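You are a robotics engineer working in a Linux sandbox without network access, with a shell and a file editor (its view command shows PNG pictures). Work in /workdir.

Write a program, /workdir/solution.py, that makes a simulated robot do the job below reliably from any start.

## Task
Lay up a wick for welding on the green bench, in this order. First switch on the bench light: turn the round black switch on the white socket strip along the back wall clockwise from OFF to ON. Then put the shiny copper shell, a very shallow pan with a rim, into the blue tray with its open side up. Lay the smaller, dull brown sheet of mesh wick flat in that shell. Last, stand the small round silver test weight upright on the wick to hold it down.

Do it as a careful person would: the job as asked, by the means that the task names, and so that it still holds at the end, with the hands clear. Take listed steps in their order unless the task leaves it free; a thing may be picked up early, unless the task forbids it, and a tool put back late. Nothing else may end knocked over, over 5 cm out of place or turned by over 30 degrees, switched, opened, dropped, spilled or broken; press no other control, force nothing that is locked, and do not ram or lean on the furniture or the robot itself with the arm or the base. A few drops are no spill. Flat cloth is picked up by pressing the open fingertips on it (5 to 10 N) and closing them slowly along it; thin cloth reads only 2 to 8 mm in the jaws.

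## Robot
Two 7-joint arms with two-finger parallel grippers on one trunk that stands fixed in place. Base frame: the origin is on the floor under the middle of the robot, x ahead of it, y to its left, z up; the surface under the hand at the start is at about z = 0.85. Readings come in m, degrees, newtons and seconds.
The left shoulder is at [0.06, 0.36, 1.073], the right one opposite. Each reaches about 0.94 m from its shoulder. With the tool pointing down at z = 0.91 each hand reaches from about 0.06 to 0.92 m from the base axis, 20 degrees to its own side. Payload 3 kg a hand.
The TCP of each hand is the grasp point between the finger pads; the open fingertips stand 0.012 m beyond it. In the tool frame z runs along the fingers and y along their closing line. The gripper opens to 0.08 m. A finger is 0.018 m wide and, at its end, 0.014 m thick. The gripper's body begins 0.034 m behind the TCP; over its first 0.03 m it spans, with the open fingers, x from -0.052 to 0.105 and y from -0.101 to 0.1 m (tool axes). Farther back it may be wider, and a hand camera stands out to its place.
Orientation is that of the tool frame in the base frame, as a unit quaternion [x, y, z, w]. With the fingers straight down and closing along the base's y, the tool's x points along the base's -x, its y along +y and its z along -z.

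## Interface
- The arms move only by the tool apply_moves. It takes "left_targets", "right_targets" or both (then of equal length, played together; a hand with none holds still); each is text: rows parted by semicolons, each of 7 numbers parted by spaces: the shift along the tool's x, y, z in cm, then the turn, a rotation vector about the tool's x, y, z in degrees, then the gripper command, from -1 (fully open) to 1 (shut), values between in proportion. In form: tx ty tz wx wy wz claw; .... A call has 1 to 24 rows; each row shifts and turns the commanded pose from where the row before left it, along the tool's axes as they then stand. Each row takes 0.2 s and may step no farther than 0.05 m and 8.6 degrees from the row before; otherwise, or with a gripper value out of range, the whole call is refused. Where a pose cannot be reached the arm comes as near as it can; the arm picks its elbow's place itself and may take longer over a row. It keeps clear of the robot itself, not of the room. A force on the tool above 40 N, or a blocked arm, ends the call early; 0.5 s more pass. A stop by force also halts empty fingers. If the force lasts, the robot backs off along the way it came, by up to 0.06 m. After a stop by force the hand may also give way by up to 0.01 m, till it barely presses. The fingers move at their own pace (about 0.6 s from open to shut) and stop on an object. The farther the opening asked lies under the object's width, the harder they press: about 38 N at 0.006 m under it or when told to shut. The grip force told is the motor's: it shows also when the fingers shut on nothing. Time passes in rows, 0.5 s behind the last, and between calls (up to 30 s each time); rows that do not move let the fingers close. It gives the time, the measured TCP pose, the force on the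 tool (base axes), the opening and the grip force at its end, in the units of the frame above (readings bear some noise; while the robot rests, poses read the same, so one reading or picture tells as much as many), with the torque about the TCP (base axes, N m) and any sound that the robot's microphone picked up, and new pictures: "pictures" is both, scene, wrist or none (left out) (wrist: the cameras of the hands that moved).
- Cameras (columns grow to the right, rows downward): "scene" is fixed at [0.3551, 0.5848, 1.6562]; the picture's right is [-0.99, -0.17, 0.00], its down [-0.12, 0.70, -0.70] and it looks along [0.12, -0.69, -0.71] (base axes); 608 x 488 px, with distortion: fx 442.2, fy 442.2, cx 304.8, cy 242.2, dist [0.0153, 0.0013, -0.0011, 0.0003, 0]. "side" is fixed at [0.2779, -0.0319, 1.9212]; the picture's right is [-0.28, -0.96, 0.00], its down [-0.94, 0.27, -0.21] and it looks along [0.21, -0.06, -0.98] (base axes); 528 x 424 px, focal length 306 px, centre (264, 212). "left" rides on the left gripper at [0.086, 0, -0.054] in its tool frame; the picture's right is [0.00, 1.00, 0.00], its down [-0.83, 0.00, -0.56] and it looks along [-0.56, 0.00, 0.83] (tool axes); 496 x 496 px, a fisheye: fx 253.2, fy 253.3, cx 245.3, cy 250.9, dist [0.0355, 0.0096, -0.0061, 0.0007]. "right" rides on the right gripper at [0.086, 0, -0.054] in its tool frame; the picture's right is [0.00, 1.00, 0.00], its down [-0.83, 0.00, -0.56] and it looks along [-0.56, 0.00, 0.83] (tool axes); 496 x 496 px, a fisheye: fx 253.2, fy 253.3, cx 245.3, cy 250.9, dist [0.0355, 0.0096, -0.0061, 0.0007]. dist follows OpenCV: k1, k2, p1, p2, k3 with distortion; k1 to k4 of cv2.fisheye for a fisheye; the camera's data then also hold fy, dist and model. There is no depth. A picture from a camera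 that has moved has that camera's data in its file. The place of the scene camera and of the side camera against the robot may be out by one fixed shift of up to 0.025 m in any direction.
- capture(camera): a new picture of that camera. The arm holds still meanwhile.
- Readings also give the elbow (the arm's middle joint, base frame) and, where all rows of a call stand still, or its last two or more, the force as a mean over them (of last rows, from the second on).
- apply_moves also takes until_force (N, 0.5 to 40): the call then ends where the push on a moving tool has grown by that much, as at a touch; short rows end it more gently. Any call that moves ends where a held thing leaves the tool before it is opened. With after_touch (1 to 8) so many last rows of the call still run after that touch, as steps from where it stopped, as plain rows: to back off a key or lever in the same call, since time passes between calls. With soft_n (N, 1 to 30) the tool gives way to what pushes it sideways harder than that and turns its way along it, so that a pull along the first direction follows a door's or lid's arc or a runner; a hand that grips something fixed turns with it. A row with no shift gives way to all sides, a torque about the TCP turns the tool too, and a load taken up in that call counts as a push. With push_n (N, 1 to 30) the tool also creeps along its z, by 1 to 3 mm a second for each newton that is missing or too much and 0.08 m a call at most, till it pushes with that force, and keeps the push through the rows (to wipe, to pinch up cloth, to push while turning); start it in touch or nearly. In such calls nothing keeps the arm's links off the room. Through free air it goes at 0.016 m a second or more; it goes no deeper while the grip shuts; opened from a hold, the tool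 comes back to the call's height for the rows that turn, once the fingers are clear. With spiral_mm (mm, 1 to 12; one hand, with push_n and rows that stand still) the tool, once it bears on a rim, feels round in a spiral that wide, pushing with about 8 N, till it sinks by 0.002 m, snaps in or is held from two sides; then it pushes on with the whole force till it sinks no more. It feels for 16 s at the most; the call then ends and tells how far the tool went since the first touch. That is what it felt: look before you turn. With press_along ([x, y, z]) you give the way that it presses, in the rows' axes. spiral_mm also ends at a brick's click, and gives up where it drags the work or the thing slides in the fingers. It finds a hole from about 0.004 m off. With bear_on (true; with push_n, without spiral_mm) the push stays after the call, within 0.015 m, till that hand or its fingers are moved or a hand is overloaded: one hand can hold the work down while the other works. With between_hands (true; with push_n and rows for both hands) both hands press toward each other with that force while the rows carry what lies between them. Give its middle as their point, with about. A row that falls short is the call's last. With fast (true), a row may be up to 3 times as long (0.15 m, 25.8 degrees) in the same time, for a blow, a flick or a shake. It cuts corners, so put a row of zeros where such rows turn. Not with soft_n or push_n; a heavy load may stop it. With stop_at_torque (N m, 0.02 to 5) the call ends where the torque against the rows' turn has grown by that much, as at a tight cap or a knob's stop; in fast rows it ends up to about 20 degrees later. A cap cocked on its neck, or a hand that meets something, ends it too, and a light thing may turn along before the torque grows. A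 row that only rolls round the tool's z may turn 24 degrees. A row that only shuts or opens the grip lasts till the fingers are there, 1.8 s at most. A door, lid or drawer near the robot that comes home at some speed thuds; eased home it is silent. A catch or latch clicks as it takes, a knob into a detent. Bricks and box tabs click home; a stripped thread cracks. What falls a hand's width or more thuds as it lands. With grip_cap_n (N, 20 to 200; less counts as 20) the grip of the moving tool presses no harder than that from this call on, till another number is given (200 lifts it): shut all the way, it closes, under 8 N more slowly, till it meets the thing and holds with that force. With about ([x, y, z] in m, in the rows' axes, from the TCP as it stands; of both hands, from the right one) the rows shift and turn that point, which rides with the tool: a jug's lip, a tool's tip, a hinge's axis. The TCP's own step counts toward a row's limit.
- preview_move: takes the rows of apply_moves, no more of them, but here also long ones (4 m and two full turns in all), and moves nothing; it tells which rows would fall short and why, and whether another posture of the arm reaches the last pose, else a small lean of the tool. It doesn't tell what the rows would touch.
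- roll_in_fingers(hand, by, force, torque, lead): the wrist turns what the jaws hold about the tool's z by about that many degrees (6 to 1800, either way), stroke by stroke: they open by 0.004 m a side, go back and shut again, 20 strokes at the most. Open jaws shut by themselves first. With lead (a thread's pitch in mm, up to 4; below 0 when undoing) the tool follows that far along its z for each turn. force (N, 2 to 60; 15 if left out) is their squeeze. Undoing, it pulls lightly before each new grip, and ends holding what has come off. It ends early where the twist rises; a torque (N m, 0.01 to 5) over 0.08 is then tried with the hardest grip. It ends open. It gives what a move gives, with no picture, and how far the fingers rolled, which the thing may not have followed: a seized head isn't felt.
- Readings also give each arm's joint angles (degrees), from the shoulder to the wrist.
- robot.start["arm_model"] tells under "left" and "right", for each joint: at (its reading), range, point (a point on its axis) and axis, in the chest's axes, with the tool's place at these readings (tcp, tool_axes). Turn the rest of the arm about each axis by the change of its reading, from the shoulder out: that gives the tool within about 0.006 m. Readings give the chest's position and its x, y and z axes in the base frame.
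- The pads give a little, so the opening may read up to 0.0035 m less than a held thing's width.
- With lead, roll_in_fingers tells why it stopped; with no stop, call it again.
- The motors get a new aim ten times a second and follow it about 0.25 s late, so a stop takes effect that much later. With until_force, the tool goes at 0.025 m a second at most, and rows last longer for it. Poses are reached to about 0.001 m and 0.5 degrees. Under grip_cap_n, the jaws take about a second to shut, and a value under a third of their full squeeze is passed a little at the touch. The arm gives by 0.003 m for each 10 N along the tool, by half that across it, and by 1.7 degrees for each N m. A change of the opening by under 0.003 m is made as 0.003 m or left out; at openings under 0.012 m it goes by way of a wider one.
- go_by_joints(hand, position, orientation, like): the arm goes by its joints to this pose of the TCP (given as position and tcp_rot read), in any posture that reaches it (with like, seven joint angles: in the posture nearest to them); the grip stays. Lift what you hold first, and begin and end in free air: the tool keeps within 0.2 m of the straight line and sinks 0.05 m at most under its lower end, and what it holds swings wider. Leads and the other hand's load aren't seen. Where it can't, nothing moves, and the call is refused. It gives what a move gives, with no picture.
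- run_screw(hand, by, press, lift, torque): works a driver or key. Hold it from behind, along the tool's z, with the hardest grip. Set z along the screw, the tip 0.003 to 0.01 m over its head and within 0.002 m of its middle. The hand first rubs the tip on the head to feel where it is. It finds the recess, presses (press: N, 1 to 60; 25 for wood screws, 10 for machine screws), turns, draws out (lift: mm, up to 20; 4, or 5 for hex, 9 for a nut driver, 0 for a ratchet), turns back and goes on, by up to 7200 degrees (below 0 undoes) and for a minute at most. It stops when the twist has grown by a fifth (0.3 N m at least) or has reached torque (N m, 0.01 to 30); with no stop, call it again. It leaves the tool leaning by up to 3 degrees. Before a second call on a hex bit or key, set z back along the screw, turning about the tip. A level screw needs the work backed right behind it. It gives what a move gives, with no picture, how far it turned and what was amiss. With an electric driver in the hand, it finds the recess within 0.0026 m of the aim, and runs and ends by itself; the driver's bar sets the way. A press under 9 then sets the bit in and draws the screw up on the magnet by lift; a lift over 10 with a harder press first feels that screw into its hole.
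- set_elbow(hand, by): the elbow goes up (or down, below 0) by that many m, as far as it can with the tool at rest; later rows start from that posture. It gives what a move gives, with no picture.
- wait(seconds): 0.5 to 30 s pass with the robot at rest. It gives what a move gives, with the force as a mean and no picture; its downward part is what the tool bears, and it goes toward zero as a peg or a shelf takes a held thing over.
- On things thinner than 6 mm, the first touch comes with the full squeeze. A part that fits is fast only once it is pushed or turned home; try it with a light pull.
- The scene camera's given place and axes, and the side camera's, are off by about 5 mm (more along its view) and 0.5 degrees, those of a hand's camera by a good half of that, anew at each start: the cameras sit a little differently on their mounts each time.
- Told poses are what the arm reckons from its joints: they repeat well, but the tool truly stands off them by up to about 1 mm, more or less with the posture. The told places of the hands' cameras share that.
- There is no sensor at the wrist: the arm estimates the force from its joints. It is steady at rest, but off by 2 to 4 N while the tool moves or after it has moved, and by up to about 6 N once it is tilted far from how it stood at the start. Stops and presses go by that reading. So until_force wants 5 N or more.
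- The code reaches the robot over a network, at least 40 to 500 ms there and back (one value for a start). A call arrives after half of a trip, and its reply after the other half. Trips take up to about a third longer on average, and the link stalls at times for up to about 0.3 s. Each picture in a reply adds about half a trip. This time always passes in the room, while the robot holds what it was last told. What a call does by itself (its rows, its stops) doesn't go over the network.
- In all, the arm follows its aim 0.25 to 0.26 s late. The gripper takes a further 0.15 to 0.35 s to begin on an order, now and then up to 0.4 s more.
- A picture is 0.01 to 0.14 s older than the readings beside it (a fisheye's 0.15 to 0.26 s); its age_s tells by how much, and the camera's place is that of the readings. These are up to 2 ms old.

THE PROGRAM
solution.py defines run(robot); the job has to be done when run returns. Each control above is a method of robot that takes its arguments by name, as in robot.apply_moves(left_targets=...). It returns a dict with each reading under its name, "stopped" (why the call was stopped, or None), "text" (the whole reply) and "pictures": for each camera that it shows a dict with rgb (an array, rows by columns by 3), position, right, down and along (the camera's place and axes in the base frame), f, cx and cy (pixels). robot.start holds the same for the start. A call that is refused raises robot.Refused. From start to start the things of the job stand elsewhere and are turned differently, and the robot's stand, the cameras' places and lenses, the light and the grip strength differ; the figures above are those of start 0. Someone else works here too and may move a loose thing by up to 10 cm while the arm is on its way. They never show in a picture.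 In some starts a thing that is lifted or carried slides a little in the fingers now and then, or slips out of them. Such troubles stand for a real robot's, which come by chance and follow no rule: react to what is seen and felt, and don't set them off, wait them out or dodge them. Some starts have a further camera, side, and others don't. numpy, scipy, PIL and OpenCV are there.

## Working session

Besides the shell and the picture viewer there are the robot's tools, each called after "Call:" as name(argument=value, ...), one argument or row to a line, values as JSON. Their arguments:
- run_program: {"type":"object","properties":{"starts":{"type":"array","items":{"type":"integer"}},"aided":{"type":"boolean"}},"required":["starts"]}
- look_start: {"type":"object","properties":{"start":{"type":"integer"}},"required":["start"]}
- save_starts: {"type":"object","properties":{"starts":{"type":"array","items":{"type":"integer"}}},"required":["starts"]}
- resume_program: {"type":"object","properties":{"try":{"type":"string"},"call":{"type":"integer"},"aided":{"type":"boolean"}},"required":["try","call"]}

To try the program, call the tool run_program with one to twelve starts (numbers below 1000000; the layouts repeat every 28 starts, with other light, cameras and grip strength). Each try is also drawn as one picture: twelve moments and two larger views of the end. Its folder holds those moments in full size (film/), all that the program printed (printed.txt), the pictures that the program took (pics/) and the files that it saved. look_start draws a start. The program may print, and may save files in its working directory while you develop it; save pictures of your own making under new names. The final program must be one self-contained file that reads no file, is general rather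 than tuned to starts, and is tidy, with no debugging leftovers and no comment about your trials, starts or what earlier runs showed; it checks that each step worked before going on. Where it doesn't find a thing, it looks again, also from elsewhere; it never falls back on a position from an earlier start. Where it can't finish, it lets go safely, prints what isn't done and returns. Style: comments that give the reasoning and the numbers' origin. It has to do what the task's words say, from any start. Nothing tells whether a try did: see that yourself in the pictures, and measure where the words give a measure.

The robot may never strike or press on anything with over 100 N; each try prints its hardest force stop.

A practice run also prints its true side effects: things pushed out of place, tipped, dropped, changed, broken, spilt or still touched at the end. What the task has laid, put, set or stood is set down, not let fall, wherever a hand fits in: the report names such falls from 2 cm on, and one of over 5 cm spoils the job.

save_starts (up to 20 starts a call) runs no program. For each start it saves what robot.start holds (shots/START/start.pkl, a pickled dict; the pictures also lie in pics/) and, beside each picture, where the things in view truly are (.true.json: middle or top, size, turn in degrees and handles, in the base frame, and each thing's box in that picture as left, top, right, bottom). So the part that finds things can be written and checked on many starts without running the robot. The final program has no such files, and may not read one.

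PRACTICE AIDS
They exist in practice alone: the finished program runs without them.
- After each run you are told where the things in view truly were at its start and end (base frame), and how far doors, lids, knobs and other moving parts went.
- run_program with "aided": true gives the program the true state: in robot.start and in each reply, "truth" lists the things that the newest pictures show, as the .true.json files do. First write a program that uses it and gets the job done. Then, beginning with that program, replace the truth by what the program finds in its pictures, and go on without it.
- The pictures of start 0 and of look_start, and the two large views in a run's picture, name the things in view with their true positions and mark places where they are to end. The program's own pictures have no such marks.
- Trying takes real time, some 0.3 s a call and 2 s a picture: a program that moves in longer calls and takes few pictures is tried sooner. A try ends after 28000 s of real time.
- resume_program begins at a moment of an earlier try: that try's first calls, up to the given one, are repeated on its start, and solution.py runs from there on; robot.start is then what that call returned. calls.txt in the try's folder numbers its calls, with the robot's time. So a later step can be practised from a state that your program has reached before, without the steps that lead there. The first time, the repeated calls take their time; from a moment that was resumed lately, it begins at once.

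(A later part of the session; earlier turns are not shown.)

View /workdir/runs/071_start22426/film.png

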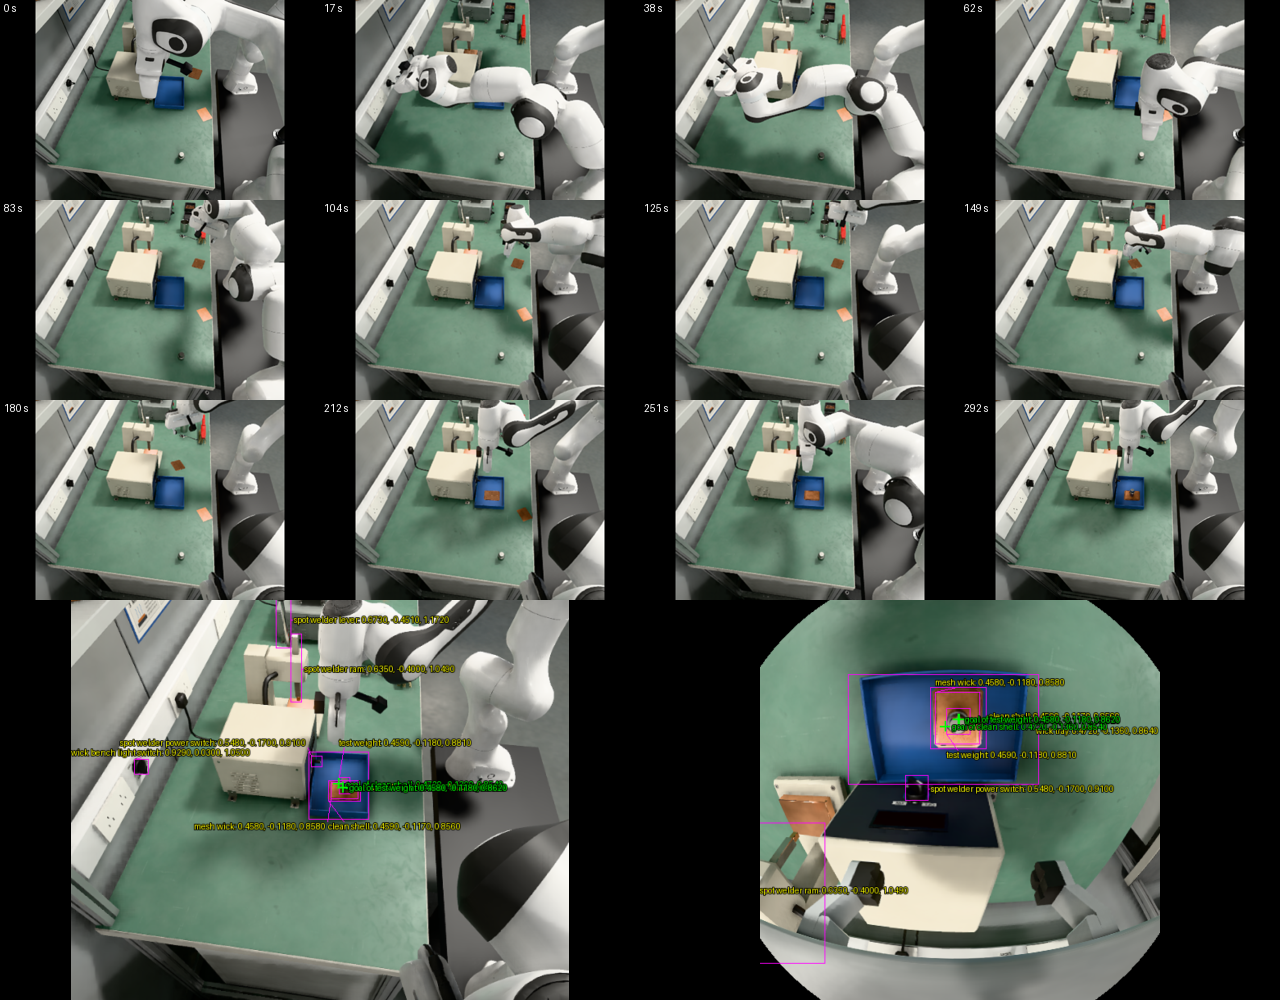

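```bash
cd /workdir; grep -n -i "40 N\|above\|blocked" runs/071_start22426/calls.txt | cut -c1-260 | head; head -c 1500 runs/071_start22426/calls.txt; grep -n "ATTEMPTS" solution.py; grep -n "def update" -A30 solution.py | sed -n 1,45p; grep -n "def spot" -A16 solution.py; grep -n "def survey" -A42 solution.py; grep -n "def look_at" -A25 solution.py
```

```text
1 2.2 s go_by_joints
2 3.0 s apply_moves
3 5.0 s go_by_joints
4 5.7 s apply_moves
5 8.3 s go_by_joints
6 10.5 s go_by_joints
7 11.3 s apply_moves
8 12.6 s go_by_joints
9 13.4 s apply_moves
10 14.7 s go_by_joints
11 15.5 s apply_moves
12 17.2 s apply_moves
13 20.3 s go_by_joints
14 21.4 s go_by_joints
15 23.9 s apply_moves
16 25.7 s apply_moves
17 31.7 s apply_moves
18 32.9 s apply_moves
19 34.2 s apply_moves
20 35.9 s apply_moves
21 38.2 s go_by_joints
22 42.4 s go_by_joints
23 43.1 s apply_moves
24 44.8 s apply_moves
25 47.3 s go_by_joints
26 49.0 s go_by_joints
27 49.7 s apply_moves
28 52.3 s go_by_joints
29 53.0 s apply_moves
30 61.9 s go_by_joints
31 65.2 s go_by_joints
32 67.0 s apply_moves
33 67.7 s apply_moves
34 68.7 s apply_moves
35 69.8 s apply_moves
36 70.6 s apply_moves
37 72.2 s apply_moves
38 73.0 s apply_moves
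39 74.0 s apply_moves
40 74.8 s apply_moves
41 83.2 s apply_moves
42 87.0 s go_by_joints
43 88.4 s go_by_joints
44 90.6 s apply_moves
45 92.6 s apply_moves
46 93.3 s apply_moves
47 97.1 s apply_moves
48 97.8 s apply_moves
49 99.7 s apply_moves
50 101.2 s apply_moves
51 102.2 s apply_moves
52 103.7 s apply_moves
53 104.5 s apply_moves
54 106.6 s apply_moves
55 107.3 s go_by_joints
56 109.8 s go_by_joints
57 112.1 s apply_moves
58 112.8 s apply_moves
59 114.0 s apply_moves
60 114.7 s apply_moves
61 116.3 s apply_moves
62 117.0 s apply_moves
63 118.7 s apply_moves
64 119.4 s apply_moves
65 121.4 s apply_moves
66 122.2 s go_by_joints
67 125.3 s go_by_joints
61020:ATTEMPTS = 45  # three moves do the job; the rest is for things that slip or are moved
1586:        for _ in range(ATTEMPTS):
924:    def update(self, view, kind):
925-        """Looks for a known thing about where it was. Tells whether it was seen."""
926-        place = self.things[kind.name].place
927-        thing, _ = self.find(view, kind, place, place[2])
928-        if thing:
929-            self.note(thing)
930-        return thing is not None
931-
932-    def confirm(self, view, kind):
933-        """Measures a thing anew where only part of it may show well. Tells whether it is still there."""
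934-        known, slack = self.things[kind.name], 0.012 if kind is TRAY else 0.006
935-        if kind is WEIGHT:
936-            def near(points):
937-                return apart(points[..., :2], known.place[:2]) < slack
938-
939-            thing, score = search_weight(view, known.place, known.place, known.place[2], near, self.on_mat)
940-            seen = score > 0.3
941-        else:
942-            thing, sides = fit_outline(view, known, slack)
943-            seen = sides[:2].max() > 0.25 and sides[2:].max() > 0.1 and apart(thing.place, known.place) < slack
944-        if seen and not (known.toppled or thing.toppled):  # its outline is good only from straight above
945-            self.note(thing)
946-        return seen
947-
948:    def update_on_shell(self, view):
949-        """Looks for the wick on the shell, from close by. Tells whether it is there."""
950-        shell = self.things["shell"]
951-        if apart(view.origin, shell.place) > 0.21 or not view.shows(shell):  # a pixel there is 0.8 mm
952-            return False
953-        if view.share("copper", 0.2 * shell.place + 0.8 * shell.outline()) < 0.3:  # the shell itself has gone
954-            return False
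955-        view.hide(self.things["weight"])
956-        wick, excess = search_on_shell(view, shell)
957-        seen = excess > 0.04 or not shows_pillars(view, shell)
958-        if seen:
959-            self.note(wick)
960-        return seen
961-
962:    def update_leaning(self, view, kind):
963-        """Looks for a plate that has come to lie on the tray's wall, where its outline fits only roughly."""
964-        tray, other = self.things["tray"], self.things["wick" if kind is SHELL else "shell"]
965-        thing, score = search_outline(view, kind, tray.place - 0.17, tray.place + 0.17, BENCH + TRAY.height / 2,
966-                                      lambda points: (abs(tray.outside(points)) < 0.05) & (other.outside(points) > 0))
967-        seen = score > 0.4 and self.leans(thing)
968-        if seen:
972:    def spot(self, view, kind):
973-        """Looks for a thing that has been handled, and so may lie anyhow. Tells whether it was seen."""
974-        if self.update(view, kind):
975-            return True
976-        stacked = kind is WICK and self.update_on_shell(view)
977-        if kind is WEIGHT or stacked and not self.leans(self.things["wick"]):
978-            return stacked
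979-        return self.update_leaning(view, kind) or stacked
980-
981-    def route(self, arm, start, end, load):
982-        """Level poses that take a load from `start` to `end`: clear of everything, and over as little as may be."""
983-        stops = [start[:3], end[:3], *plan_grid(self.low + 0.03, self.high, 0.05, start[2]).reshape(-1, 3)]
984-        stops.sort(key=lambda stop: apart(stop, start[:3]) + apart(stop, end[:3]))
985-        points, below = hand_points(load.span, load), self.obstacles(load.name, "shell")
986-        tray, ways = self.things["tray"], []
987-        headings = (start[3], end[3]), (end[3], end[3]), (start[3], start[3])
988-        for (first, last), stop in itertools.product(headings, stops):  # it turns at the stop, or else at either end
1125:    def survey(self, kinds):
1126-        """Finds these things anew from high up, looking from more places for as long as one is missing or in doubt."""
1127-        bench, scores = self.bench, dict.fromkeys(kinds, 0)
1128-        for x, y, height, yaw in LOOKOUTS:
1129-            views = []
1130-            for arm in self.arms:
1131-                arm.rise()
1132-            for arm in sorted(self.arms, key=lambda arm: -arm.sign * arm.position[1]):  # the one in the way first
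1133-                arm.opening = OPEN
1134-                try:
1135-                    arm.hover([x, -arm.sign * y], arm.sign * yaw, height)
1136-                except Trouble as trouble:  # then it looks from where it is
1137-                    print("On the way to a lookout:", trouble)
1138-                views.append(arm.bench_view())
1139-            for kind in [kind for kind in kinds if scores[kind] < SURE]:
1140-                for thing, score in sorted((bench.find(view, kind) for view in views), key=lambda find: -find[1]):
1141-                    if thing and max(score, scores[kind]) < SURE:
1142-                        close = "tray" in bench.things and self.look_at(thing.place, LOOKING + 0.085)
1143-                        thing, score = bench.find(close, kind, thing.place, thing.place[2]) if close else (None, 0)
1144-                    if thing and score > scores[kind]:
1145-                        scores[kind] = score
1146-                        bench.note(thing)
1147-                handled = kind in (SHELL, WICK) and kind.name in bench.things
1148-                if handled and not scores[kind] and any(bench.spot(view, kind) for view in views):
1149-                    scores[kind] = SURE
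1150-            if min(scores.values()) >= SURE:
1151-                break
1152-        if not all(scores.values()):
1153-            raise Trouble("not found: " + ", ".join(kind.name for kind in kinds if not scores[kind]))
1154-
1155-    # -- taking
1156-
1157-    def goes_on_stack(self, thing):
1158-        return thing.name == self.step.name and not thing.toppled
1159-
1160-    def goals(self, thing):
1161-        """Places and headings for a thing, each with a price."""
1162-        tray, shell, home = self.bench.things["tray"], self.bench.things["shell"], self.homes[thing.name]
1163-        if thing.name == "shell":  # square to the tray, near its middle
1164-            return [(tray.place + tray.axes @ [x, y, TRAY_FLOOR - BENCH], tray.yaw + yaw, 0.05 * np.hypot(x, y))
1165-                    for x in (0, -0.02, 0.02, -0.04, 0.04) for y in (0, -0.012, 0.012) for yaw in range(0, 360, 90)]
1166-        if thing.toppled:
1167-            return self.aside
1106:    def look_at(self, place, height):
1107-        """A view from right above a place, with as little moving as may be. None if there is no room for the hand."""
1108-        points, ways = hand_points(OPEN), []
1109-        for arm, turned, back in itertools.product(self.arms, range(-180, 180, 15), (0.06, 0.03, 0)):
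1110-            yaw = arm.yaw + turned
1111-            pose = np.array([*(place - back * stance(yaw)[:, 0])[:2], height, yaw])
1112-            if self.bench.room(pose, points)[0] > 0.008:
1113-                price = 0.3 * self.strain(arm, pose) + (arm is not self.arm) + abs(turned) / 180 - 10 * back
1114-                ways.append((price + self.faces_floor(place, yaw), arm, pose))
1115-        price, arm, pose = min(ways, key=lambda way: way[0], default=(np.inf,) * 3)
1116-        if price == np.inf:
1117-            return None
1118-        try:
1119-            self.travel(arm, pose, OPEN)
1120-        except Trouble as trouble:
1121-            print("On the way to a close look:", trouble)
1122-            return None
1123-        return arm.bench_view()
1124-
1125-    def survey(self, kinds):
1126-        """Finds these things anew from high up, looking from more places for as long as one is missing or in doubt."""
1127-        bench, scores = self.bench, dict.fromkeys(kinds, 0)
1128-        for x, y, height, yaw in LOOKOUTS:
1129-            views = []
1130-            for arm in self.arms:
1131-                arm.rise()
```

```bash
cd /workdir; sh dev/build.sh src/z_dbg.py; grep -n "didn't get where" -B22 -A6 dev/prog.py | sed -n 1,70p; sed -n 60,130p runs/071_start22426/calls.txt | tr '\n' ';'
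```

```text
639-
640-    def follow(self, legs, **options):
641-        """Goes through (pose, step) pairs in one run. Tells whether it was stopped."""
642-        rows, last, axes = [], self.pose, self.axes
643-        for pose, step in legs:
644-            if apart(pose[:3], last[:3]) > 1e-6:
645-                rows += straight(last[:3], axes, pose[:3], stance(pose[3]), step)
646-            else:  # rows that only roll may be longer; a leg of no length is a short rest
647-                count = int(abs(pose[3] - last[3]) / 20) + 1
648-                rows += [[0, 0, 0, 0, 0, (last[3] - pose[3]) / count]] * count
649-            last, axes = pose, stance(pose[3])
650-        return self.play(rows, **options)["stopped"]
651-
652-    def go(self, pose, step=0.03, **options):
653-        """Glides to a pose and makes sure that it got there."""
654-        pose = np.append(pose[:3], self.yaw + wrap(pose[3] - self.yaw))
655-        if apart(self.position, pose[:3]) < 0.001 and abs(self.yaw - pose[3]) < 0.6:  # as near as it gets
656-            return
657-        for _ in range(2):
658-            stopped = self.follow([(pose, step)], **options)
659-            if not stopped and apart(self.position, pose[:3]) < 0.003:
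660-                return
661:        raise Trouble(f"the {self.side} hand didn't get where it was sent: {stopped}")
662-
663-    def at_height(self, height):
664-        """The pose straight above or below the hand."""
665-        return raised(self.pose, height - self.position[2])
666-
667-    def touch_down(self, pose):
60 114.7 s apply_moves;61 116.3 s apply_moves;62 117.0 s apply_moves;63 118.7 s apply_moves;64 119.4 s apply_moves;65 121.4 s apply_moves;66 122.2 s go_by_joints;67 125.3 s go_by_joints;68 127.4 s apply_moves;69 128.2 s apply_moves;70 129.1 s apply_moves;71 130.2 s apply_moves;72 130.9 s apply_moves;73 131.8 s apply_moves;74 133.6 s apply_moves;75 134.4 s apply_moves;76 137.2 s apply_moves;77 138.0 s apply_moves;78 140.5 s apply_moves;79 141.3 s apply_moves;80 142.4 s apply_moves;81 145.4 s apply_moves;82 146.6 s apply_moves;83 148.2 s apply_moves;84 148.9 s apply_moves;85 150.2 s apply_moves;86 150.9 s apply_moves;87 159.1 s apply_moves;88 161.0 s apply_moves;89 161.8 s apply_moves;90 165.8 s apply_moves;91 166.6 s apply_moves;92 169.4 s apply_moves;93 170.9 s apply_moves;94 171.9 s apply_moves;95 173.7 s apply_moves;96 174.4 s apply_moves;97 176.5 s apply_moves;98 177.3 s go_by_joints;99 180.2 s go_by_joints;100 181.9 s apply_moves;101 182.7 s apply_moves;102 184.0 s apply_moves;103 184.8 s apply_moves;104 186.7 s apply_moves;105 187.4 s apply_moves;106 190.1 s apply_moves;107 190.8 s apply_moves;108 193.1 s apply_moves;109 193.8 s apply_moves;110 194.9 s apply_moves;111 200.2 s apply_moves;112 201.0 s apply_moves;113 204.8 s apply_moves;114 205.7 s apply_moves;115 207.3 s apply_moves;116 208.3 s apply_moves;117 209.4 s apply_moves;118 210.1 s apply_moves;119 212.1 s apply_moves;120 214.6 s go_by_joints;121 217.9 s go_by_joints;122 219.7 s apply_moves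;123 220.4 s apply_moves;124 221.4 s apply_moves;125 222.6 s apply_moves;126 223.3 s apply_moves;127 225.2 s apply_moves;128 226.0 s apply_moves;129 228.7 s apply_moves;130 229.4 s apply_moves;
```

Call:
run_program(
  starts=[22426],
  aided=true,
)

```text
start 22426: the program ran to its end; ended at 462 s after 274 calls; force stops 0; side effects: wick tray was pushed out of place; picture: runs/072_start22426/film.png
truly, at the start (base frame, m): wick bench light switch middle [0.929, 0.03, 1.05], turned to 0.0 degrees (shut 0.0, open 90.0); clean shell middle [0.33, -0.317, 0.852], turned 74.0 degrees; wick tray top [0.472, -0.136, 0.854], turned -86.0 degrees; mesh wick middle [0.274, -0.016, 0.851], turned -61.0 degrees; test weight middle [0.382, 0.239, 0.872], turned 97.0 degrees; spot welder lever middle [0.673, -0.451, 1.172], turned to -0.0 degrees (shut 0.0, open 75.0); spot welder ram middle [0.635, -0.4, 1.049], slid to -0.0 (shut 0.0, open 0.04); spot welder power switch middle [0.548, -0.17, 0.91], turned to 0.0 degrees (shut 0.0, open 90.0); wick tray middle [0.472, -0.136, 0.864], turned -86.0 degrees; mesh roll middle [0.76, 0.17, 1.6], turned -91.0 degrees; mesh roll middle [0.76, 0.066, 1.6], turned -90.0 degrees
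truly, at the end (base frame, m): wick bench light switch middle [0.929, 0.03, 1.05], turned to 90.0 degrees (shut 0.0, open 90.0); clean shell middle [0.438, -0.223, 0.856], turned -163.0 degrees; wick tray top [0.458, -0.232, 0.854], turned -72.0 degrees; mesh wick middle [0.437, -0.224, 0.858], turned 16.0 degrees; test weight middle [0.439, -0.224, 0.881], turned 116.0 degrees; spot welder power switch middle [0.548, -0.17, 0.91], turned to 0.0 degrees (shut 0.0, open 90.0); wick tray middle [0.458, -0.232, 0.864], turned -72.0 degrees; spot welder ram middle [0.635, -0.4, 1.049], slid to -0.0 (shut 0.0, open 0.04); spot welder lever middle [0.673, -0.451, 1.172], turned to -0.0 degrees (shut 0.0, open 75.0); contact thermometer middle [0.375, 0.814, 0.862], turned 70.0 degrees
truly, parts that move: wick bench light switch turns from 0 (shut) to 90 (open) degrees: 0 at the start, 0 to 90 on the way, 90 at the end; spot welder lever turns from 0 (shut) to 75 (open) degrees: -0 at the start, -0 to -0 on the way, -0 at the end; spot welder ram slides from 0 (shut) to 40 (open) mm: -0 at the start, -0 to -0 on the way, -0 at the end; spot welder power switch turns from 0 (shut) to 90 (open) degrees: 0 at the start, 0 to 0 on the way, 0 at the end; wick bench shells drawer slides from 0 (shut) to 384 (open) mm: 0 at the start, 0 to 0 on the way, 0 at the end
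With the shell: the shell slipped out of the fingers
With the shell: the shell slipped out of the fingers
With the shell: the shell isn't under the fingertips
With the wick: the wick slipped out of the fingers
With the wick: the wick isn't where it was seen
With the weight: the weight slipped out of the fingers
With the weight: the weight slipped out of the fingers
With the weight: the weight isn't where it was seen
END wick [1.2 0.7 2. ] yaw -1 tilt 0 | weight [-1.9  0.6 23. ] tilt 0 | shell [-15. -16.  -8.] 0
Done: the light switched on, the shell in the tray, the wick in the shell, the weight upright on the wick
```

```bash
cd /workdir; grep -n "next_action\|>>" runs/072_start22426/trace.txt | cut -c1-150; sed -E 's/ q\[[^]]*\]//; s/^ +//; s/ +/ /g; s/ tilt0 $//' runs/072_start22426/trace.txt | cut -c1-140 | awk '/next_action/{n++} n>=2 && n<=5' | head -190
```

```text
44:     next_action ##### step shell: shell None
69:>> With the shell: the shell slipped out of the fingers
79:     next_action ##### step shell: shell (array([ 0.3276, -0.1591,  0.85  ]), np.float64(5.0))
98:     next_action ##### step shell: shell None
122:>> With the shell: the shell slipped out of the fingers
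131:     next_action ##### step shell: shell (array([ 0.4678, -0.0988,  0.854 ]), np.float64(2.744693781975341))
144:>> With the shell: the shell isn't under the fingertips
153:     next_action ##### step wick: wick None
179:>> With the wick: the wick slipped out of the fingers
190:     next_action ##### step wick: wick None
202:>> With the wick: the wick isn't where it was seen
225:     next_action ##### step wick: wick None
267:     next_action ##### step weight: weight None
283:>> With the weight: the weight slipped out of the fingers
308:     next_action ##### step weight: weight None
324:>> With the weight: the weight slipped out of the fingers
342:     next_action ##### step weight: weight None
349:>> With the weight: the weight isn't where it was seen
367:     next_action ##### step weight: weight None
408:     next_action ##### step weight: weight None
454:     next_action ##### step weight: weight None
488:>> Done: the light switched on, the shell in the tray, the wick in the shell, the weight upright on the wick
next_action ##### step shell: shell (array([ 0.3276, -0.1591, 0.85 ]), np.float64(5.0))
[50] 93 apply l [ 0.3285 -0.1612 0.9349] F[0 0 0] w0.0551
[51] 95 apply l [ 0.3295 -0.1623 0.9002] F[0 1 0] w0.0162
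[52] 96 apply l [ 0.3294 -0.1623 0.9004] F[0 0 0] w0.0162
fit shell [0. 1. 0. 0.4] err [ 3.5 -2. ] z0.0 y-1.0 tilt20 
find shell 0.47
[53] 98 apply l [ 0.3294 -0.1626 0.8743] F[0 0 1] w0.0161 stopped in row 9 (left hand): the force on the tool changed by as much as was aske
[54] 99 apply l [ 0.3284 -0.1625 0.8739] F[-2 0 0] w0.0162 stopped in row 3 (left hand): the force on the tool changed by as much as was ask
[55] 100 apply l [ 0.3284 -0.1626 0.8739] F[-2 0 0] w0.0161
[56] 106 apply l [ 0.2974 -0.163 0.8658] F[1 0 4] w0.0161
[57] 107 apply l [ 0.2914 -0.1631 0.8659] F[1 0 3] w0.0161
[58] 108 apply l [ 0.2908 -0.1626 0.8847] F[0 0 0] w0.0162
[59] 109 apply l [ 0.2904 -0.1622 0.9342] F[0 0 0] w0.0162
[60] 111 apply l [ 0.3874 -0.1544 0.9362] F[0 2 0] w0.0800
[61] 112 apply l [ 0.3875 -0.1544 0.9362] F[0 3 0] w0.0800
fit tray [0.4 0.25 1. 0.15] err [0.4 1.1] z0.0 y-0.4
confirm tray True err [0.4 1.1] z0.0 y-0.4
fit shell [1. 1. 1. 1.] err [-0.1 -0.2] z0.0 y-0.3
find shell 0.98 [ 0.3389 -0.1602 0.85 ] 3.7 err [-0.1 -0.2] z0.0 y-0.3
next_action ##### step shell: shell None
[62] 113 apply l [ 0.3389 -0.1605 0.9616] F[0 1 0] w0.0800
[63] 114 apply l [ 0.3384 -0.1603 0.9619] F[0 1 0] w0.0800
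fit shell [0.7 1. 1. 1. ] err [-0.2 -0. ] z0.0 y-0.2
find shell 0.95 [ 0.3388 -0.16 0.85 ] 3.8 err [-0.2 -0. ] z0.0 y-0.2
[64] 115 apply l [ 0.3392 -0.1592 0.9016] F[0 1 0] w0.0800
[65] 116 apply l [ 0.3389 -0.1594 0.9016] F[0 0 1] w0.0800
fit shell [1. 1. 1. 1.] err [-0.3 -0.4] z0.0 y-0.3
confirm shell True err [-0.3 -0.4] z0.0 y-0.3
[66] 116 apply l [ 0.3389 -0.1608 0.9016] F[0 1 0] w0.0800
[67] 118 apply l [ 0.3379 -0.1608 0.8698] F[0 1 1] w0.0800
[68] 119 apply l [ 0.338 -0.1607 0.8699] F[0 1 1] w0.0800
fit shell [0.4 1. 1. 1. ] err [ 0.2 -0.2] z0.0 y-0.4
confirm shell True err [ 0.2 -0.2] z0.0 y-0.4
[69] 120 apply l [ 0.3392 -0.1606 0.8701] F[0 0 1] w0.0800
[70] 123 apply l [ 0.3396 -0.1596 0.8627] F[0 0 2] w0.0800 stopped in row 11 (left hand): the force on the tool changed by as much as was as
[71] 123 apply l [ 0.3396 -0.1596 0.8628] F[0 0 2] w0.0800
fit shell [0.25 1. 1. 1. ] err [ 0.5 -0.3] z0.0 y-0.4
confirm shell True err [ 0.5 -0.3] z0.0 y-0.4
[72] 125 apply l [ 0.3395 -0.1596 0.8627] F[0 0 1] w0.0718
[73] 126 apply l [ 0.3396 -0.1596 0.8627] F[0 1 4] w0.0718
[74] 127 apply l [ 0.3396 -0.1597 0.8627] F[0 0 5] w0.0691
[75] 129 apply l [ 0.4606 -0.116 0.9011] F[-2 0 1] w0.0640 stopped in row 12 (left hand): the held thing left the tool; the commanded pose i
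[76] 131 apply l [ 0.4606 -0.1157 0.9007] F[-2 0 1] w0.0800
>> With the shell: the shell slipped out of the fingers
[77] 132 apply l [ 0.4604 -0.1156 0.9212] F[0 0 0] w0.0800
[78] 133 apply l [ 0.4606 -0.1156 0.935 ] F[0 0 1] w0.0800
[79] 134 apply l [ 0.49 -0.1137 0.9345] F[0 0 1] w0.0800
[80] 134 apply l [ 0.4901 -0.1135 0.9345] F[0 1 1] w0.0800
fit tray [0.9 0.95 0.6 0.1 ] err [ 0.4 -0. ] z0.0 y-0.2
confirm tray True err [ 0.4 -0. ] z0.0 y-0.2
fit shell [1. 1. 0.45 0. ] err [-3.1 1.6] z0.0 y-0.3 tilt17 
find shell 0.75 [ 0.4269 -0.1224 0.854 ] 2.7 err [-3.1 1.6] z0.0 y-0.3 tilt17 
next_action ##### step shell: shell (array([ 0.4678, -0.0988, 0.854 ]), np.float64(2.744693781975341))
[81] 138 apply l [ 0.491 -0.1145 1.1003] F[-1 0 0] w0.0800
[82] 139 go_by r [ 0.3099 -0.5398 1.2197] F[ 1 -1 1] w0.0800
[83] 143 go_by l [ 0.3916 -0.1329 1.1207] F[0 1 1] w0.0800
[84] 145 apply l [ 0.3916 -0.1323 0.9346] F[0 1 1] w0.0400
[85] 147 apply l [ 0.3919 -0.1329 0.9048] F[-1 1 1] w0.0160
[86] 148 apply l [ 0.3919 -0.133 0.9049] F[0 1 2] w0.0160
fit shell [0.4 1. 0.25 0. ] err [-39.6 0.8] z0.0 y-85.0 tilt17 
find shell 0.54
[87] 150 apply l [ 0.3919 -0.1338 0.8944] F[0 0 2] w0.0160 stopped in row 6 (left hand): the force on the tool changed by as much as was ask
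[88] 151 apply l [ 0.3911 -0.1311 0.8924] F[ 0 -1 1] w0.0160 stopped in row 3 (left hand): the force on the tool changed by as much as was a
[89] 152 apply l [ 0.3932 -0.133 0.8907] F[ 0 -1 1] w0.0160 stopped in row 3 (left hand): the force on the tool changed by as much as was as
[90] 153 apply l [ 0.3921 -0.1332 0.8906] F[0 0 0] w0.0160
>> With the shell: the shell isn't under the fingertips
[91] 155 apply l [ 0.3919 -0.1329 0.9103] F[-1 0 0] w0.0160
[92] 155 apply l [ 0.3916 -0.1327 0.9346] F[-1 0 0] w0.0160
[93] 157 apply l [ 0.3672 -0.1251 0.9355] F[1 0 1] w0.0800
[94] 158 apply l [ 0.3672 -0.125 0.9355] F[1 0 1] w0.0800
fit tray [0.6 0.45 1. 0. ] err [ 0.2 -0.1] z0.0 y-0.1
confirm tray True err [ 0.2 -0.1] z0.0 y-0.1
fit shell [1. 1. 1. 1.] err [0.2 0.1] z0.0 y0.4
find shell 0.96 [ 0.4532 -0.1229 0.854 ] 3.4 err [0.2 0.1] z0.0 y0.4
next_action ##### step wick: wick None
[95] 160 apply l [ 0.3682 -0.1255 1.1 ] F[ 0 0 -1] w0.0800
[96] 160 go_by r [ 0.3099 -0.5397 1.2197] F[ 1 -1 0] w0.0800
[97] 164 go_by l [ 0.2743 -0.02 1.1205] F[1 1 0] w0.0800
[98] 166 apply l [ 0.2726 -0.019 0.9616] F[0 1 0] w0.0701
[99] 166 apply l [ 0.2728 -0.019 0.9618] F[0 1 0] w0.0701
fit wick [1. 1. 1. 1.] err [ 0.5 -0.6] z0.0 y0.6
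find wick 0.98 [ 0.2745 -0.0166 0.85 ] 119.6 err [ 0.5 -0.6] z0.0 y0.6
[100] 167 apply l [ 0.2748 -0.017 0.962 ] F[0 1 0] w0.0701
[101] 169 apply l [ 0.2749 -0.0166 0.9014] F[0 0 0] w0.0701
[102] 169 apply l [ 0.2749 -0.0167 0.9016] F[0 0 0] w0.0701
fit wick [1. 1. 1. 1.] err [ 0.6 -0.9] z0.0 y0.3
confirm wick True err [ 0.6 -0.9] z0.0 y0.3
[103] 171 apply l [ 0.2748 -0.0169 0.8697] F[-2 2 1] w0.0701
[104] 172 apply l [ 0.2749 -0.017 0.87 ] F[-2 2 1] w0.0701
fit wick [1. 1. 1. 1.] err [ 0.5 -1.1] z0.0 y0.3
confirm wick True err [ 0.5 -1.1] z0.0 y0.3
[105] 175 apply l [ 0.2744 -0.017 0.8626] F[-1 1 2] w0.0701 stopped in row 11 (left hand): the force on the tool changed by as much as was a
[106] 176 apply l [ 0.2745 -0.0171 0.8626] F[-1 1 2] w0.0701
fit wick [1. 1. 1. 1.] err [ 0.7 -1.4] z0.0 y0.3
confirm wick True err [ 0.7 -1.4] z0.0 y0.3
[107] 177 apply l [ 0.2744 -0.0171 0.8627] F[-1 1 2] w0.0574
[108] 178 apply l [ 0.2745 -0.0172 0.8626] F[-2 1 5] w0.0574
[109] 180 apply l [ 0.275 -0.0176 0.8626] F[-1 1 5] w0.0550
[110] 182 apply l [ 0.3162 -0.0904 0.9002] F[-1 1 0] w0.0491 stopped in row 9 (left hand): the held thing left the tool; the commanded pose 
[111] 183 apply l [ 0.316 -0.0904 0.9002] F[-1 1 0] w0.0661
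>> With the wick: the wick slipped out of the fingers
[112] 184 apply l [ 0.3162 -0.09 0.9197] F[0 0 0] w0.0661
[113] 185 apply l [ 0.316 -0.0903 0.9351] F[ 0 -1 0] w0.0661
[114] 186 apply l [ 0.35 -0.1413 0.9354] F[-1 1 0] w0.0800
[115] 187 apply l [ 0.3497 -0.1411 0.9353] F[-1 1 0] w0.0800
fit tray [0.65 0.85 1. 0. ] err [ 0.3 -0.1] z0.0 y-0.2
confirm tray True err [ 0.3 -0.1] z0.0 y-0.2
fit shell [0.85 0. 1. 0.5 ] err [-0.6 -0. ] z0.0 y-0.3
confirm shell True err [-0.6 -0. ] z0.0 y-0.3
fit wick [1. 1. 1. 1.] err [ 0.1 -0.2] z0.0 y0.2
find wick 0.99 [ 0.3031 -0.0602 0.85 ] 119.2 err [ 0.1 -0.2] z0.0 y0.2
```

View /workdir/runs/072_start22426/film.png

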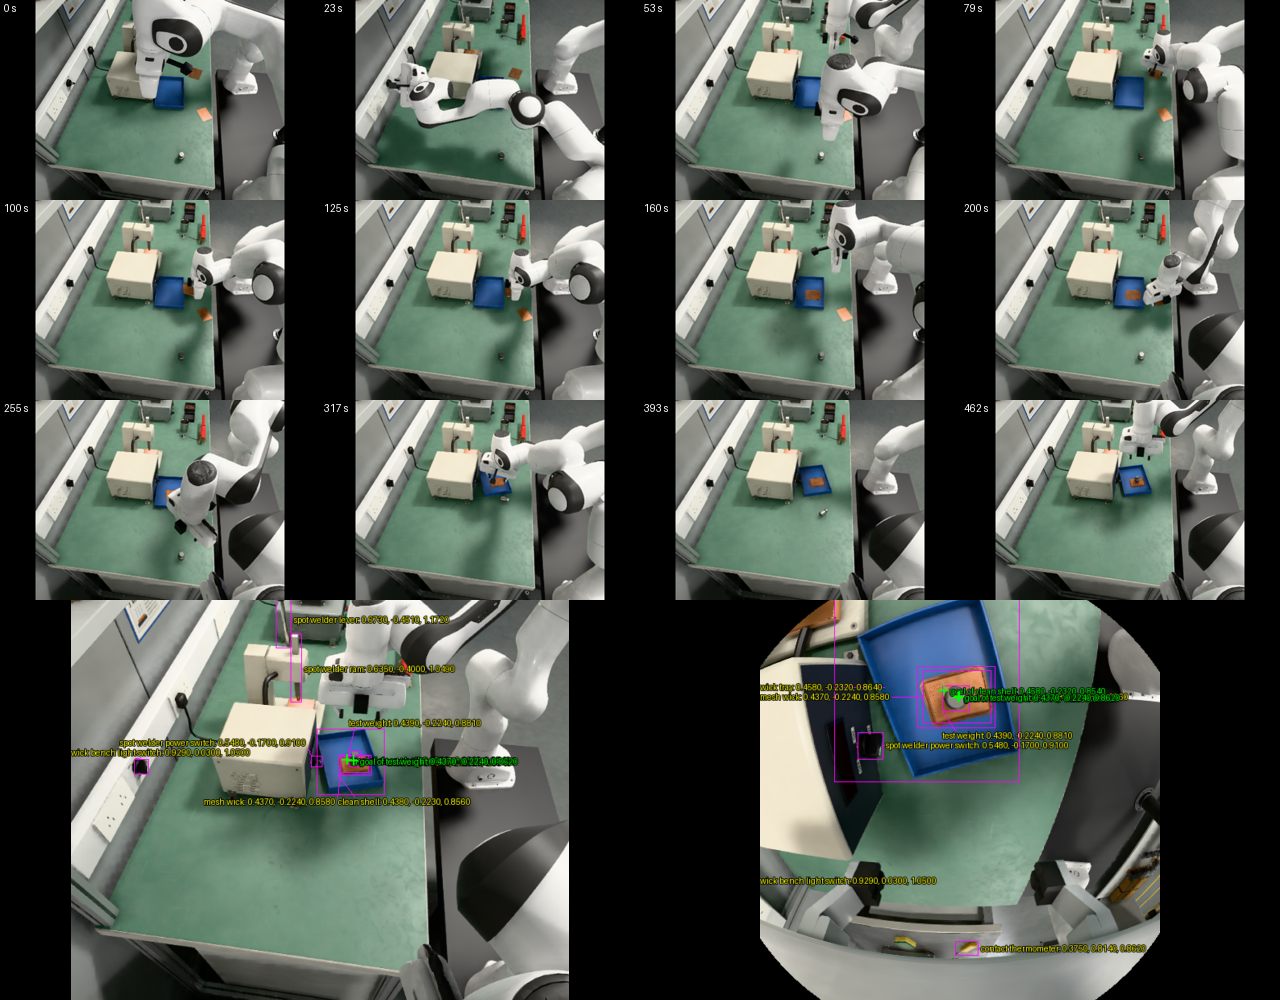

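```bash
cd /workdir; sed -n 267,366p runs/072_start22426/trace.txt | sed -E 's/ q\[[^]]*\]//; s/^ +//; s/ +/ /g; s/ tilt0 $//' | cut -c1-200; grep -n "def route" -A30 dev/prog.py; grep -n "^CARRY\|^GRIP_HEIGHT\|^SQUEEZE\|^TRAY =\|^WEIGHT =" dev/prog.py; grep -n "def play" -A40 dev/prog.py
```

```text
next_action ##### step weight: weight None
[152] 248 apply l [ 0.4829 -0.1215 1.1001] F[0 0 0] w0.0800
[153] 252 go_by l [0.3092 0.5395 1.2207] F[0 0 0] w0.0800
[154] 255 go_by r [0.3797 0.2384 1.1201] F[ 2 -2 0] w0.0800
[155] 257 apply r [0.3804 0.2393 0.9705] F[ 2 -3 1] w0.0430
[156] 258 apply r [0.3804 0.239 0.9704] F[ 2 -2 1] w0.0430
find weight 0.72 [0.3815 0.2374 0.85 ] 0.0 err [-0.5 -1.6] z0.0 y83.0
[157] 259 apply r [0.3821 0.2376 0.9703] F[ 2 -2 0] w0.0430
[158] 260 apply r [0.3817 0.2368 0.9094] F[ 2 -1 1] w0.0430
[159] 261 apply r [0.3816 0.2369 0.9096] F[2 0 1] w0.0430
confirm weight True err [-0.5 -0.6] z0.0 y83.0
[160] 262 apply r [0.3815 0.238 0.9096] F[ 2 -1 0] w0.0430
[161] 264 apply r [0.3809 0.2387 0.8699] F[ 1 -1 1] w0.0430
[162] 265 apply r [0.3809 0.2386 0.8701] F[ 1 -1 1] w0.0298
[163] 268 apply r [0.3995 0.1186 0.9102] F[ 2 -1 -1] w0.0170 stopped in row 12 (right hand): the held thing left the tool; the commanded pose is now th
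[164] 269 apply r [0.3995 0.1184 0.9102] F[ 2 -1 0] w0.0390
>> With the weight: the weight slipped out of the fingers
[165] 271 apply r [0.3994 0.1182 0.9307] F[ 0 -2 -1] w0.0390
[166] 271 apply r [0.3993 0.1178 0.9344] F[ 2 -2 -1] w0.0390
[167] 273 apply r [0.4427 0.1614 0.935 ] F[1 0 1] w0.0796
[168] 274 apply r [0.4426 0.1613 0.935 ] F[1 0 1] w0.0796
fit tray [0. 0. 0. 0.] err [ 0. -0.1] z0.0 y-0.2
confirm tray False err [ 0. -0.1] z0.0 y-0.2
fit tray [0. 0. 0. 0.] err [72. 67.9] z0.0 y-84.0
find tray 0.13
fit shell [0. 0. 0. 0.] err [-0.4 -0.3] z0.0 y0.5
confirm shell False err [-0.4 -0.3] z0.0 y0.5
find weight 0.72 [0.3827 0.1688 0.85 ] 0.0 err [-0.3 -2.2] z0.0 y77.0
update_on_shell False 
[169] 276 apply r [0.4433 0.161 1.1006] F[0 0 1] w0.0796
[170] 277 go_by l [0.3099 0.5399 1.2204] F[0 0 1] w0.0800
[171] 280 go_by r [ 0.4359 -0.0662 1.1201] F[1 0 0] w0.0796
[172] 282 apply r [ 0.4368 -0.0673 0.9354] F[ 2 -1 1] w0.0796
[173] 282 apply r [ 0.4365 -0.0673 0.9357] F[ 2 -1 0] w0.0796
fit tray [1. 0. 0.8 0.4] err [0.2 0.1] z0.0 y-0.3
confirm tray True err [0.2 0.1] z0.0 y-0.3
fit shell [1. 1. 1. 1.] err [ 0.2 -0.2] z0.0 y0.2
confirm shell True err [ 0.2 -0.2] z0.0 y0.2
fit wick [0. 1. 1. 0.] err [-4.4 5.2] z0.5 y0.3
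find wick 0.54
update_on_shell True [-1. -1. 3.5] err [ 0.2 -0.3] z0.5 y0.2
next_action ##### step weight: weight None
[174] 286 apply r [ 0.4358 -0.0666 1.1 ] F[ 1 0 -2] w0.0796
[175] 289 go_by r [ 0.3095 -0.5398 1.2204] F[ 1 1 -1] w0.0796
[176] 292 go_by l [0.383 0.1682 1.1198] F[0 2 1] w0.0800
[177] 293 apply l [0.3824 0.1687 0.9696] F[0 0 0] w0.0505
[178] 294 apply l [0.3825 0.1688 0.9698] F[0 0 0] w0.0454
find weight 0.74 [0.3827 0.1708 0.85 ] 0.0 err [-0.3 -0.2] z0.0 y77.0
[179] 295 apply l [0.3821 0.1709 0.9697] F[0 0 1] w0.0424
[180] 296 apply l [0.3829 0.1709 0.9106] F[1 0 1] w0.0424
[181] 297 apply l [0.3829 0.1711 0.9105] F[1 0 1] w0.0424
confirm weight True err [-0.3 -1.2] z0.0 y77.0
[182] 298 apply l [0.383 0.1692 0.9105] F[1 0 1] w0.0424
[183] 300 apply l [0.3825 0.1699 0.8698] F[1 0 2] w0.0424
[184] 301 apply l [0.3824 0.1699 0.87 ] F[0 0 2] w0.0293
[185] 306 apply l [ 0.4518 -0.1241 0.9113] F[0 4 2] w0.0197
[186] 308 apply l [ 0.4517 -0.1245 0.9118] F[0 1 1] w0.0388
>> With the weight: the weight slipped out of the fingers
[187] 310 apply l [ 0.452 -0.124 0.9302] F[0 0 1] w0.0388
[188] 310 apply l [ 0.4519 -0.1243 0.935 ] F[0 0 1] w0.0388
[189] 312 apply l [ 0.4525 -0.124 1.1005] F[0 0 1] w0.0388
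[190] 313 go_by r [ 0.31 -0.54 1.2202] F[2 1 1] w0.0796
[191] 315 go_by l [ 0.4396 -0.1828 1.1197] F[0 0 1] w0.0388
[192] 317 apply l [ 0.439 -0.1829 0.9355] F[-1 0 1] w0.0800
[193] 318 apply l [ 0.4388 -0.1832 0.9354] F[-1 0 1] w0.0800
fit tray [0. 0. 0. 0.] err [14.2 96.1] z0.0 y-14.3
confirm tray False err [14.2 96.1] z0.0 y-14.3
fit tray [1. 0.55 1. 1. ] err [ 0.7 -0.9] z0.0 y-0.2
find tray 0.61 [ 0.4587 -0.2329 0.85 ] 107.8 err [ 0.7 -0.9] z0.0 y-0.2
fit shell [0. 0. 0. 0.] err [15.2 99.8] z0.0 y-13.8
confirm shell False err [15.2 99.8] z0.0 y-13.8
fit shell [1. 1. 1. 1.] err [ 0.6 -0.2] z0.0 y-0.4
find shell 0.98 [ 0.4386 -0.2232 0.854 ] 16.6 err [ 0.6 -0.2] z0.0 y-0.4
find weight 0.63 [ 0.395 -0.0932 0.85 ] 0.0 err [ 9. -2.2] z4.0 y-80.0 tilt90 
update_on_shell True [-1. 0.5 3.5] err [0.5 0.9] z0.5 y0.6
next_action ##### step weight: weight None
[194] 322 apply l [ 0.4393 -0.1838 1.0992] F[-1 0 1] w0.0800
[195] 326 go_by l [0.3092 0.5402 1.2205] F[-1 0 1] w0.0800
[196] 328 go_by r [ 0.3953 -0.0931 1.1202] F[ 1 -1 1] w0.0796
[197] 330 apply r [ 0.3937 -0.0926 0.9699] F[1 0 3] w0.0426
[198] 331 apply r [ 0.3938 -0.0933 0.9701] F[1 0 3] w0.0426
find weight 0.88 [ 0.387 -0.0892 0.85 ] 174.0 err [1. 1.8] z4.0 y-86.0 tilt90 LYING
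>> With the weight: the weight isn't where it was seen
[199] 332 apply r [ 0.4023 -0.0311 0.934 ] F[0 0 2] w0.0796
[200] 333 apply r [ 0.4024 -0.0309 0.9349] F[1 0 2] w0.0796
fit tray [1. 0. 0. 0.15] err [ 2. -1.] z0.0 y-0.5
confirm tray True err [ 2. -1.] z0.0 y-0.5
fit shell [0. 0. 0. 0.] err [ 0.6 -0.2] z0.0 y-0.4
confirm shell False err [ 0.6 -0.2] z0.0 y-0.4
find weight 0.86 [ 0.387 -0.0912 0.85 ] 168.0 err [ 1. -0.2] z4.0 y88.0 tilt90 LYING
update_on_shell False 
[201] 336 apply r [ 0.4218 -0.1657 0.9354] F[1 1 1] w0.0796
[202] 336 apply r [ 0.4222 -0.1652 0.9353] F[1 1 1] w0.0796
fit tray [1. 0. 0.75 0.7 ] err [1.2 0.2] z0.0 y0.1
confirm tray True err [1.2 0.2] z0.0 y0.1
fit shell [1. 1. 1. 1.] err [ 0.9 -0.7] z0.0 y-0.6
confirm shell True err [ 0.9 -0.7] z0.0 y-0.6
fit wick [1. 0. 1. 0.] err [5.8 6.6] z0.5 y0.6
find wick 0.53
update_on_shell True [-1. -1. 3.5] err [ 1.2 -0.9] z0.5 y0.4
981:    def route(self, arm, start, end, load):
982-        """Level poses that take a load from `start` to `end`: clear of everything, and over as little as may be."""
983-        stops = [start[:3], end[:3], *plan_grid(self.low + 0.03, self.high, 0.05, start[2]).reshape(-1, 3)]
984-        stops.sort(key=lambda stop: apart(stop, start[:3]) + apart(stop, end[:3]))
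985-        points, below = hand_points(load.span, load), self.obstacles(load.name, "shell")
986-        tray, ways = self.things["tray"], []
987-        headings = (start[3], end[3]), (end[3], end[3]), (start[3], start[3])
988-        for (first, last), stop in itertools.product(headings, stops):  # it turns at the stop, or else at either end
989-            corners = np.array([start, [*start[:3], first], [*stop, first], [*stop, last], [*end[:3], last], end])
990-            if not all(arm.can_take(corner) for corner in corners[1:-1]):
991-                continue
992-            poses = np.vstack([np.linspace(a, b, 2 + int(np.linalg.norm((b - a) / [0.016, 0.016, 1, 8])))
993-                               for a, b in zip(corners, corners[1:])])
994-            room = self.room(poses, points, load.name)
995-            over = sum(np.sum(thing.outside(poses[:, :3]) < load.length / 2) for thing in below)
996-            askew = np.sum((tray.outside(poses[:, :3]) < 0) & (abs(poses[:, 3] - end[3]) > 5))
997-            # What slips over the tray's wall is the hardest to get back, and next what lands in it askew.
998-            if room.min() > min(0.002, room[0] - 0.001):
999-                ways.append((len(poses) + 3 * over + askew + 1000 * np.maximum(ROOMY - room, 0).sum(), corners))
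1000-            if len(ways) == 25:
1001-                break
1002-        if not ways:
1003-            raise Trouble("no clear way across the bench")
1004-        return min(ways, key=lambda way: way[0])[1]
1005-
1006-
1007-# ---------------------------------------------------------------------------------------------- the job
1008-
1009-SQUEEZE = {"shell": 20, "wick": 20, "weight": 40}  # N; the thin parts get the lightest grip there is
1010-GRIP_HEIGHT = {"shell": TIP, "wick": TIP, "weight": 0.020}  # the TCP above the thing's underside
1011-KINDS = {kind.name: kind for kind in (TRAY, SHELL, WICK, WEIGHT)}
255:TRAY = Thing("tray", "blue", 0.220, 0.160, 0.028, brim=0.025)
256:WEIGHT = Thing("weight", "grey", 0.029, 0.029, 0.044, corner=0.0145)
808:CARRY = BENCH + TRAY.height + 0.012  # a load's underside just clears the tray's rim, so that a slip is a short fall
1009:SQUEEZE = {"shell": 20, "wick": 20, "weight": 40}  # N; the thin parts get the lightest grip there is
1010:GRIP_HEIGHT = {"shell": TIP, "wick": TIP, "weight": 0.020}  # the TCP above the thing's underside
601:    def play(self, rows, **options):
602-        """Plays rows of shift (m) and turn (degrees), 24 to a call, until they end or a call is stopped."""
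603-        claw = 1 - 2 * self.opening / OPEN
604-        lines = [" ".join(f"{value:.4f}" for value in (*np.multiply(row[:3], 100), *row[3:], claw)) for row in rows]
605-        for first in range(0, len(lines), 24):
606-            options[self.side + "_targets"] = "; ".join(lines[first:first + 24])
607-            reply = self.call(self.robot.apply_moves, **options)
608-            if reply["stopped"]:
609-                break
610-        if self.load and (not self.holds(self.load) or "left the tool" in str(reply["stopped"])):
611-            name, self.load = self.load.name, None
612-            raise Trouble(f"the {name} slipped out of the fingers")
613-        return reply
614-
615-    def glide(self, position, axes=None, step=0.03, **options):
616-        rows = straight(self.position, self.axes, position, self.axes if axes is None else axes, step)
617-        return self.play(rows, **options)
618-
619-    def jump(self, position, axes, like):
620-        """Goes through free air by the joints, ending in the posture nearest to `like`."""
621-        reply = self.call(self.robot.go_by_joints, hand=self.side, position=list(map(float, position)),
622-                          orientation=Rotation.from_matrix(axes).as_quat().tolist(), like=list(map(float, like)))
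623-        if reply["stopped"]:
624-            raise Trouble(f"the {self.side} arm was stopped: {reply['stopped']}")
625-
626-    def hover(self, place, yaw, height=1.12):
627-        """Comes over a place, fingers down and elbow up, high above the welder's box."""
628-        bearing = self.sign * self.bearing(place)
629-        like = [bearing, -20, 0, 130, 0, 70, bearing - self.sign * self.unwind(yaw, place)]
630-        self.jump([place[0], place[1], height], stance(yaw), like)
631-
632-    def rise(self):
633-        """Lifts the hand to where a move by the joints, which may sink by 5 cm, still clears the welder's box."""
634-        if self.position[2] < 1.07:
635-            self.glide([*self.position[:2], 1.10])
636-
637-    def park(self):
638-        self.hover(self.shoulder + [0.25, -0.18 * self.sign, 0], -20 * self.sign, 1.22)
639-
640-    def follow(self, legs, **options):
641-        """Goes through (pose, step) pairs in one run. Tells whether it was stopped."""
```

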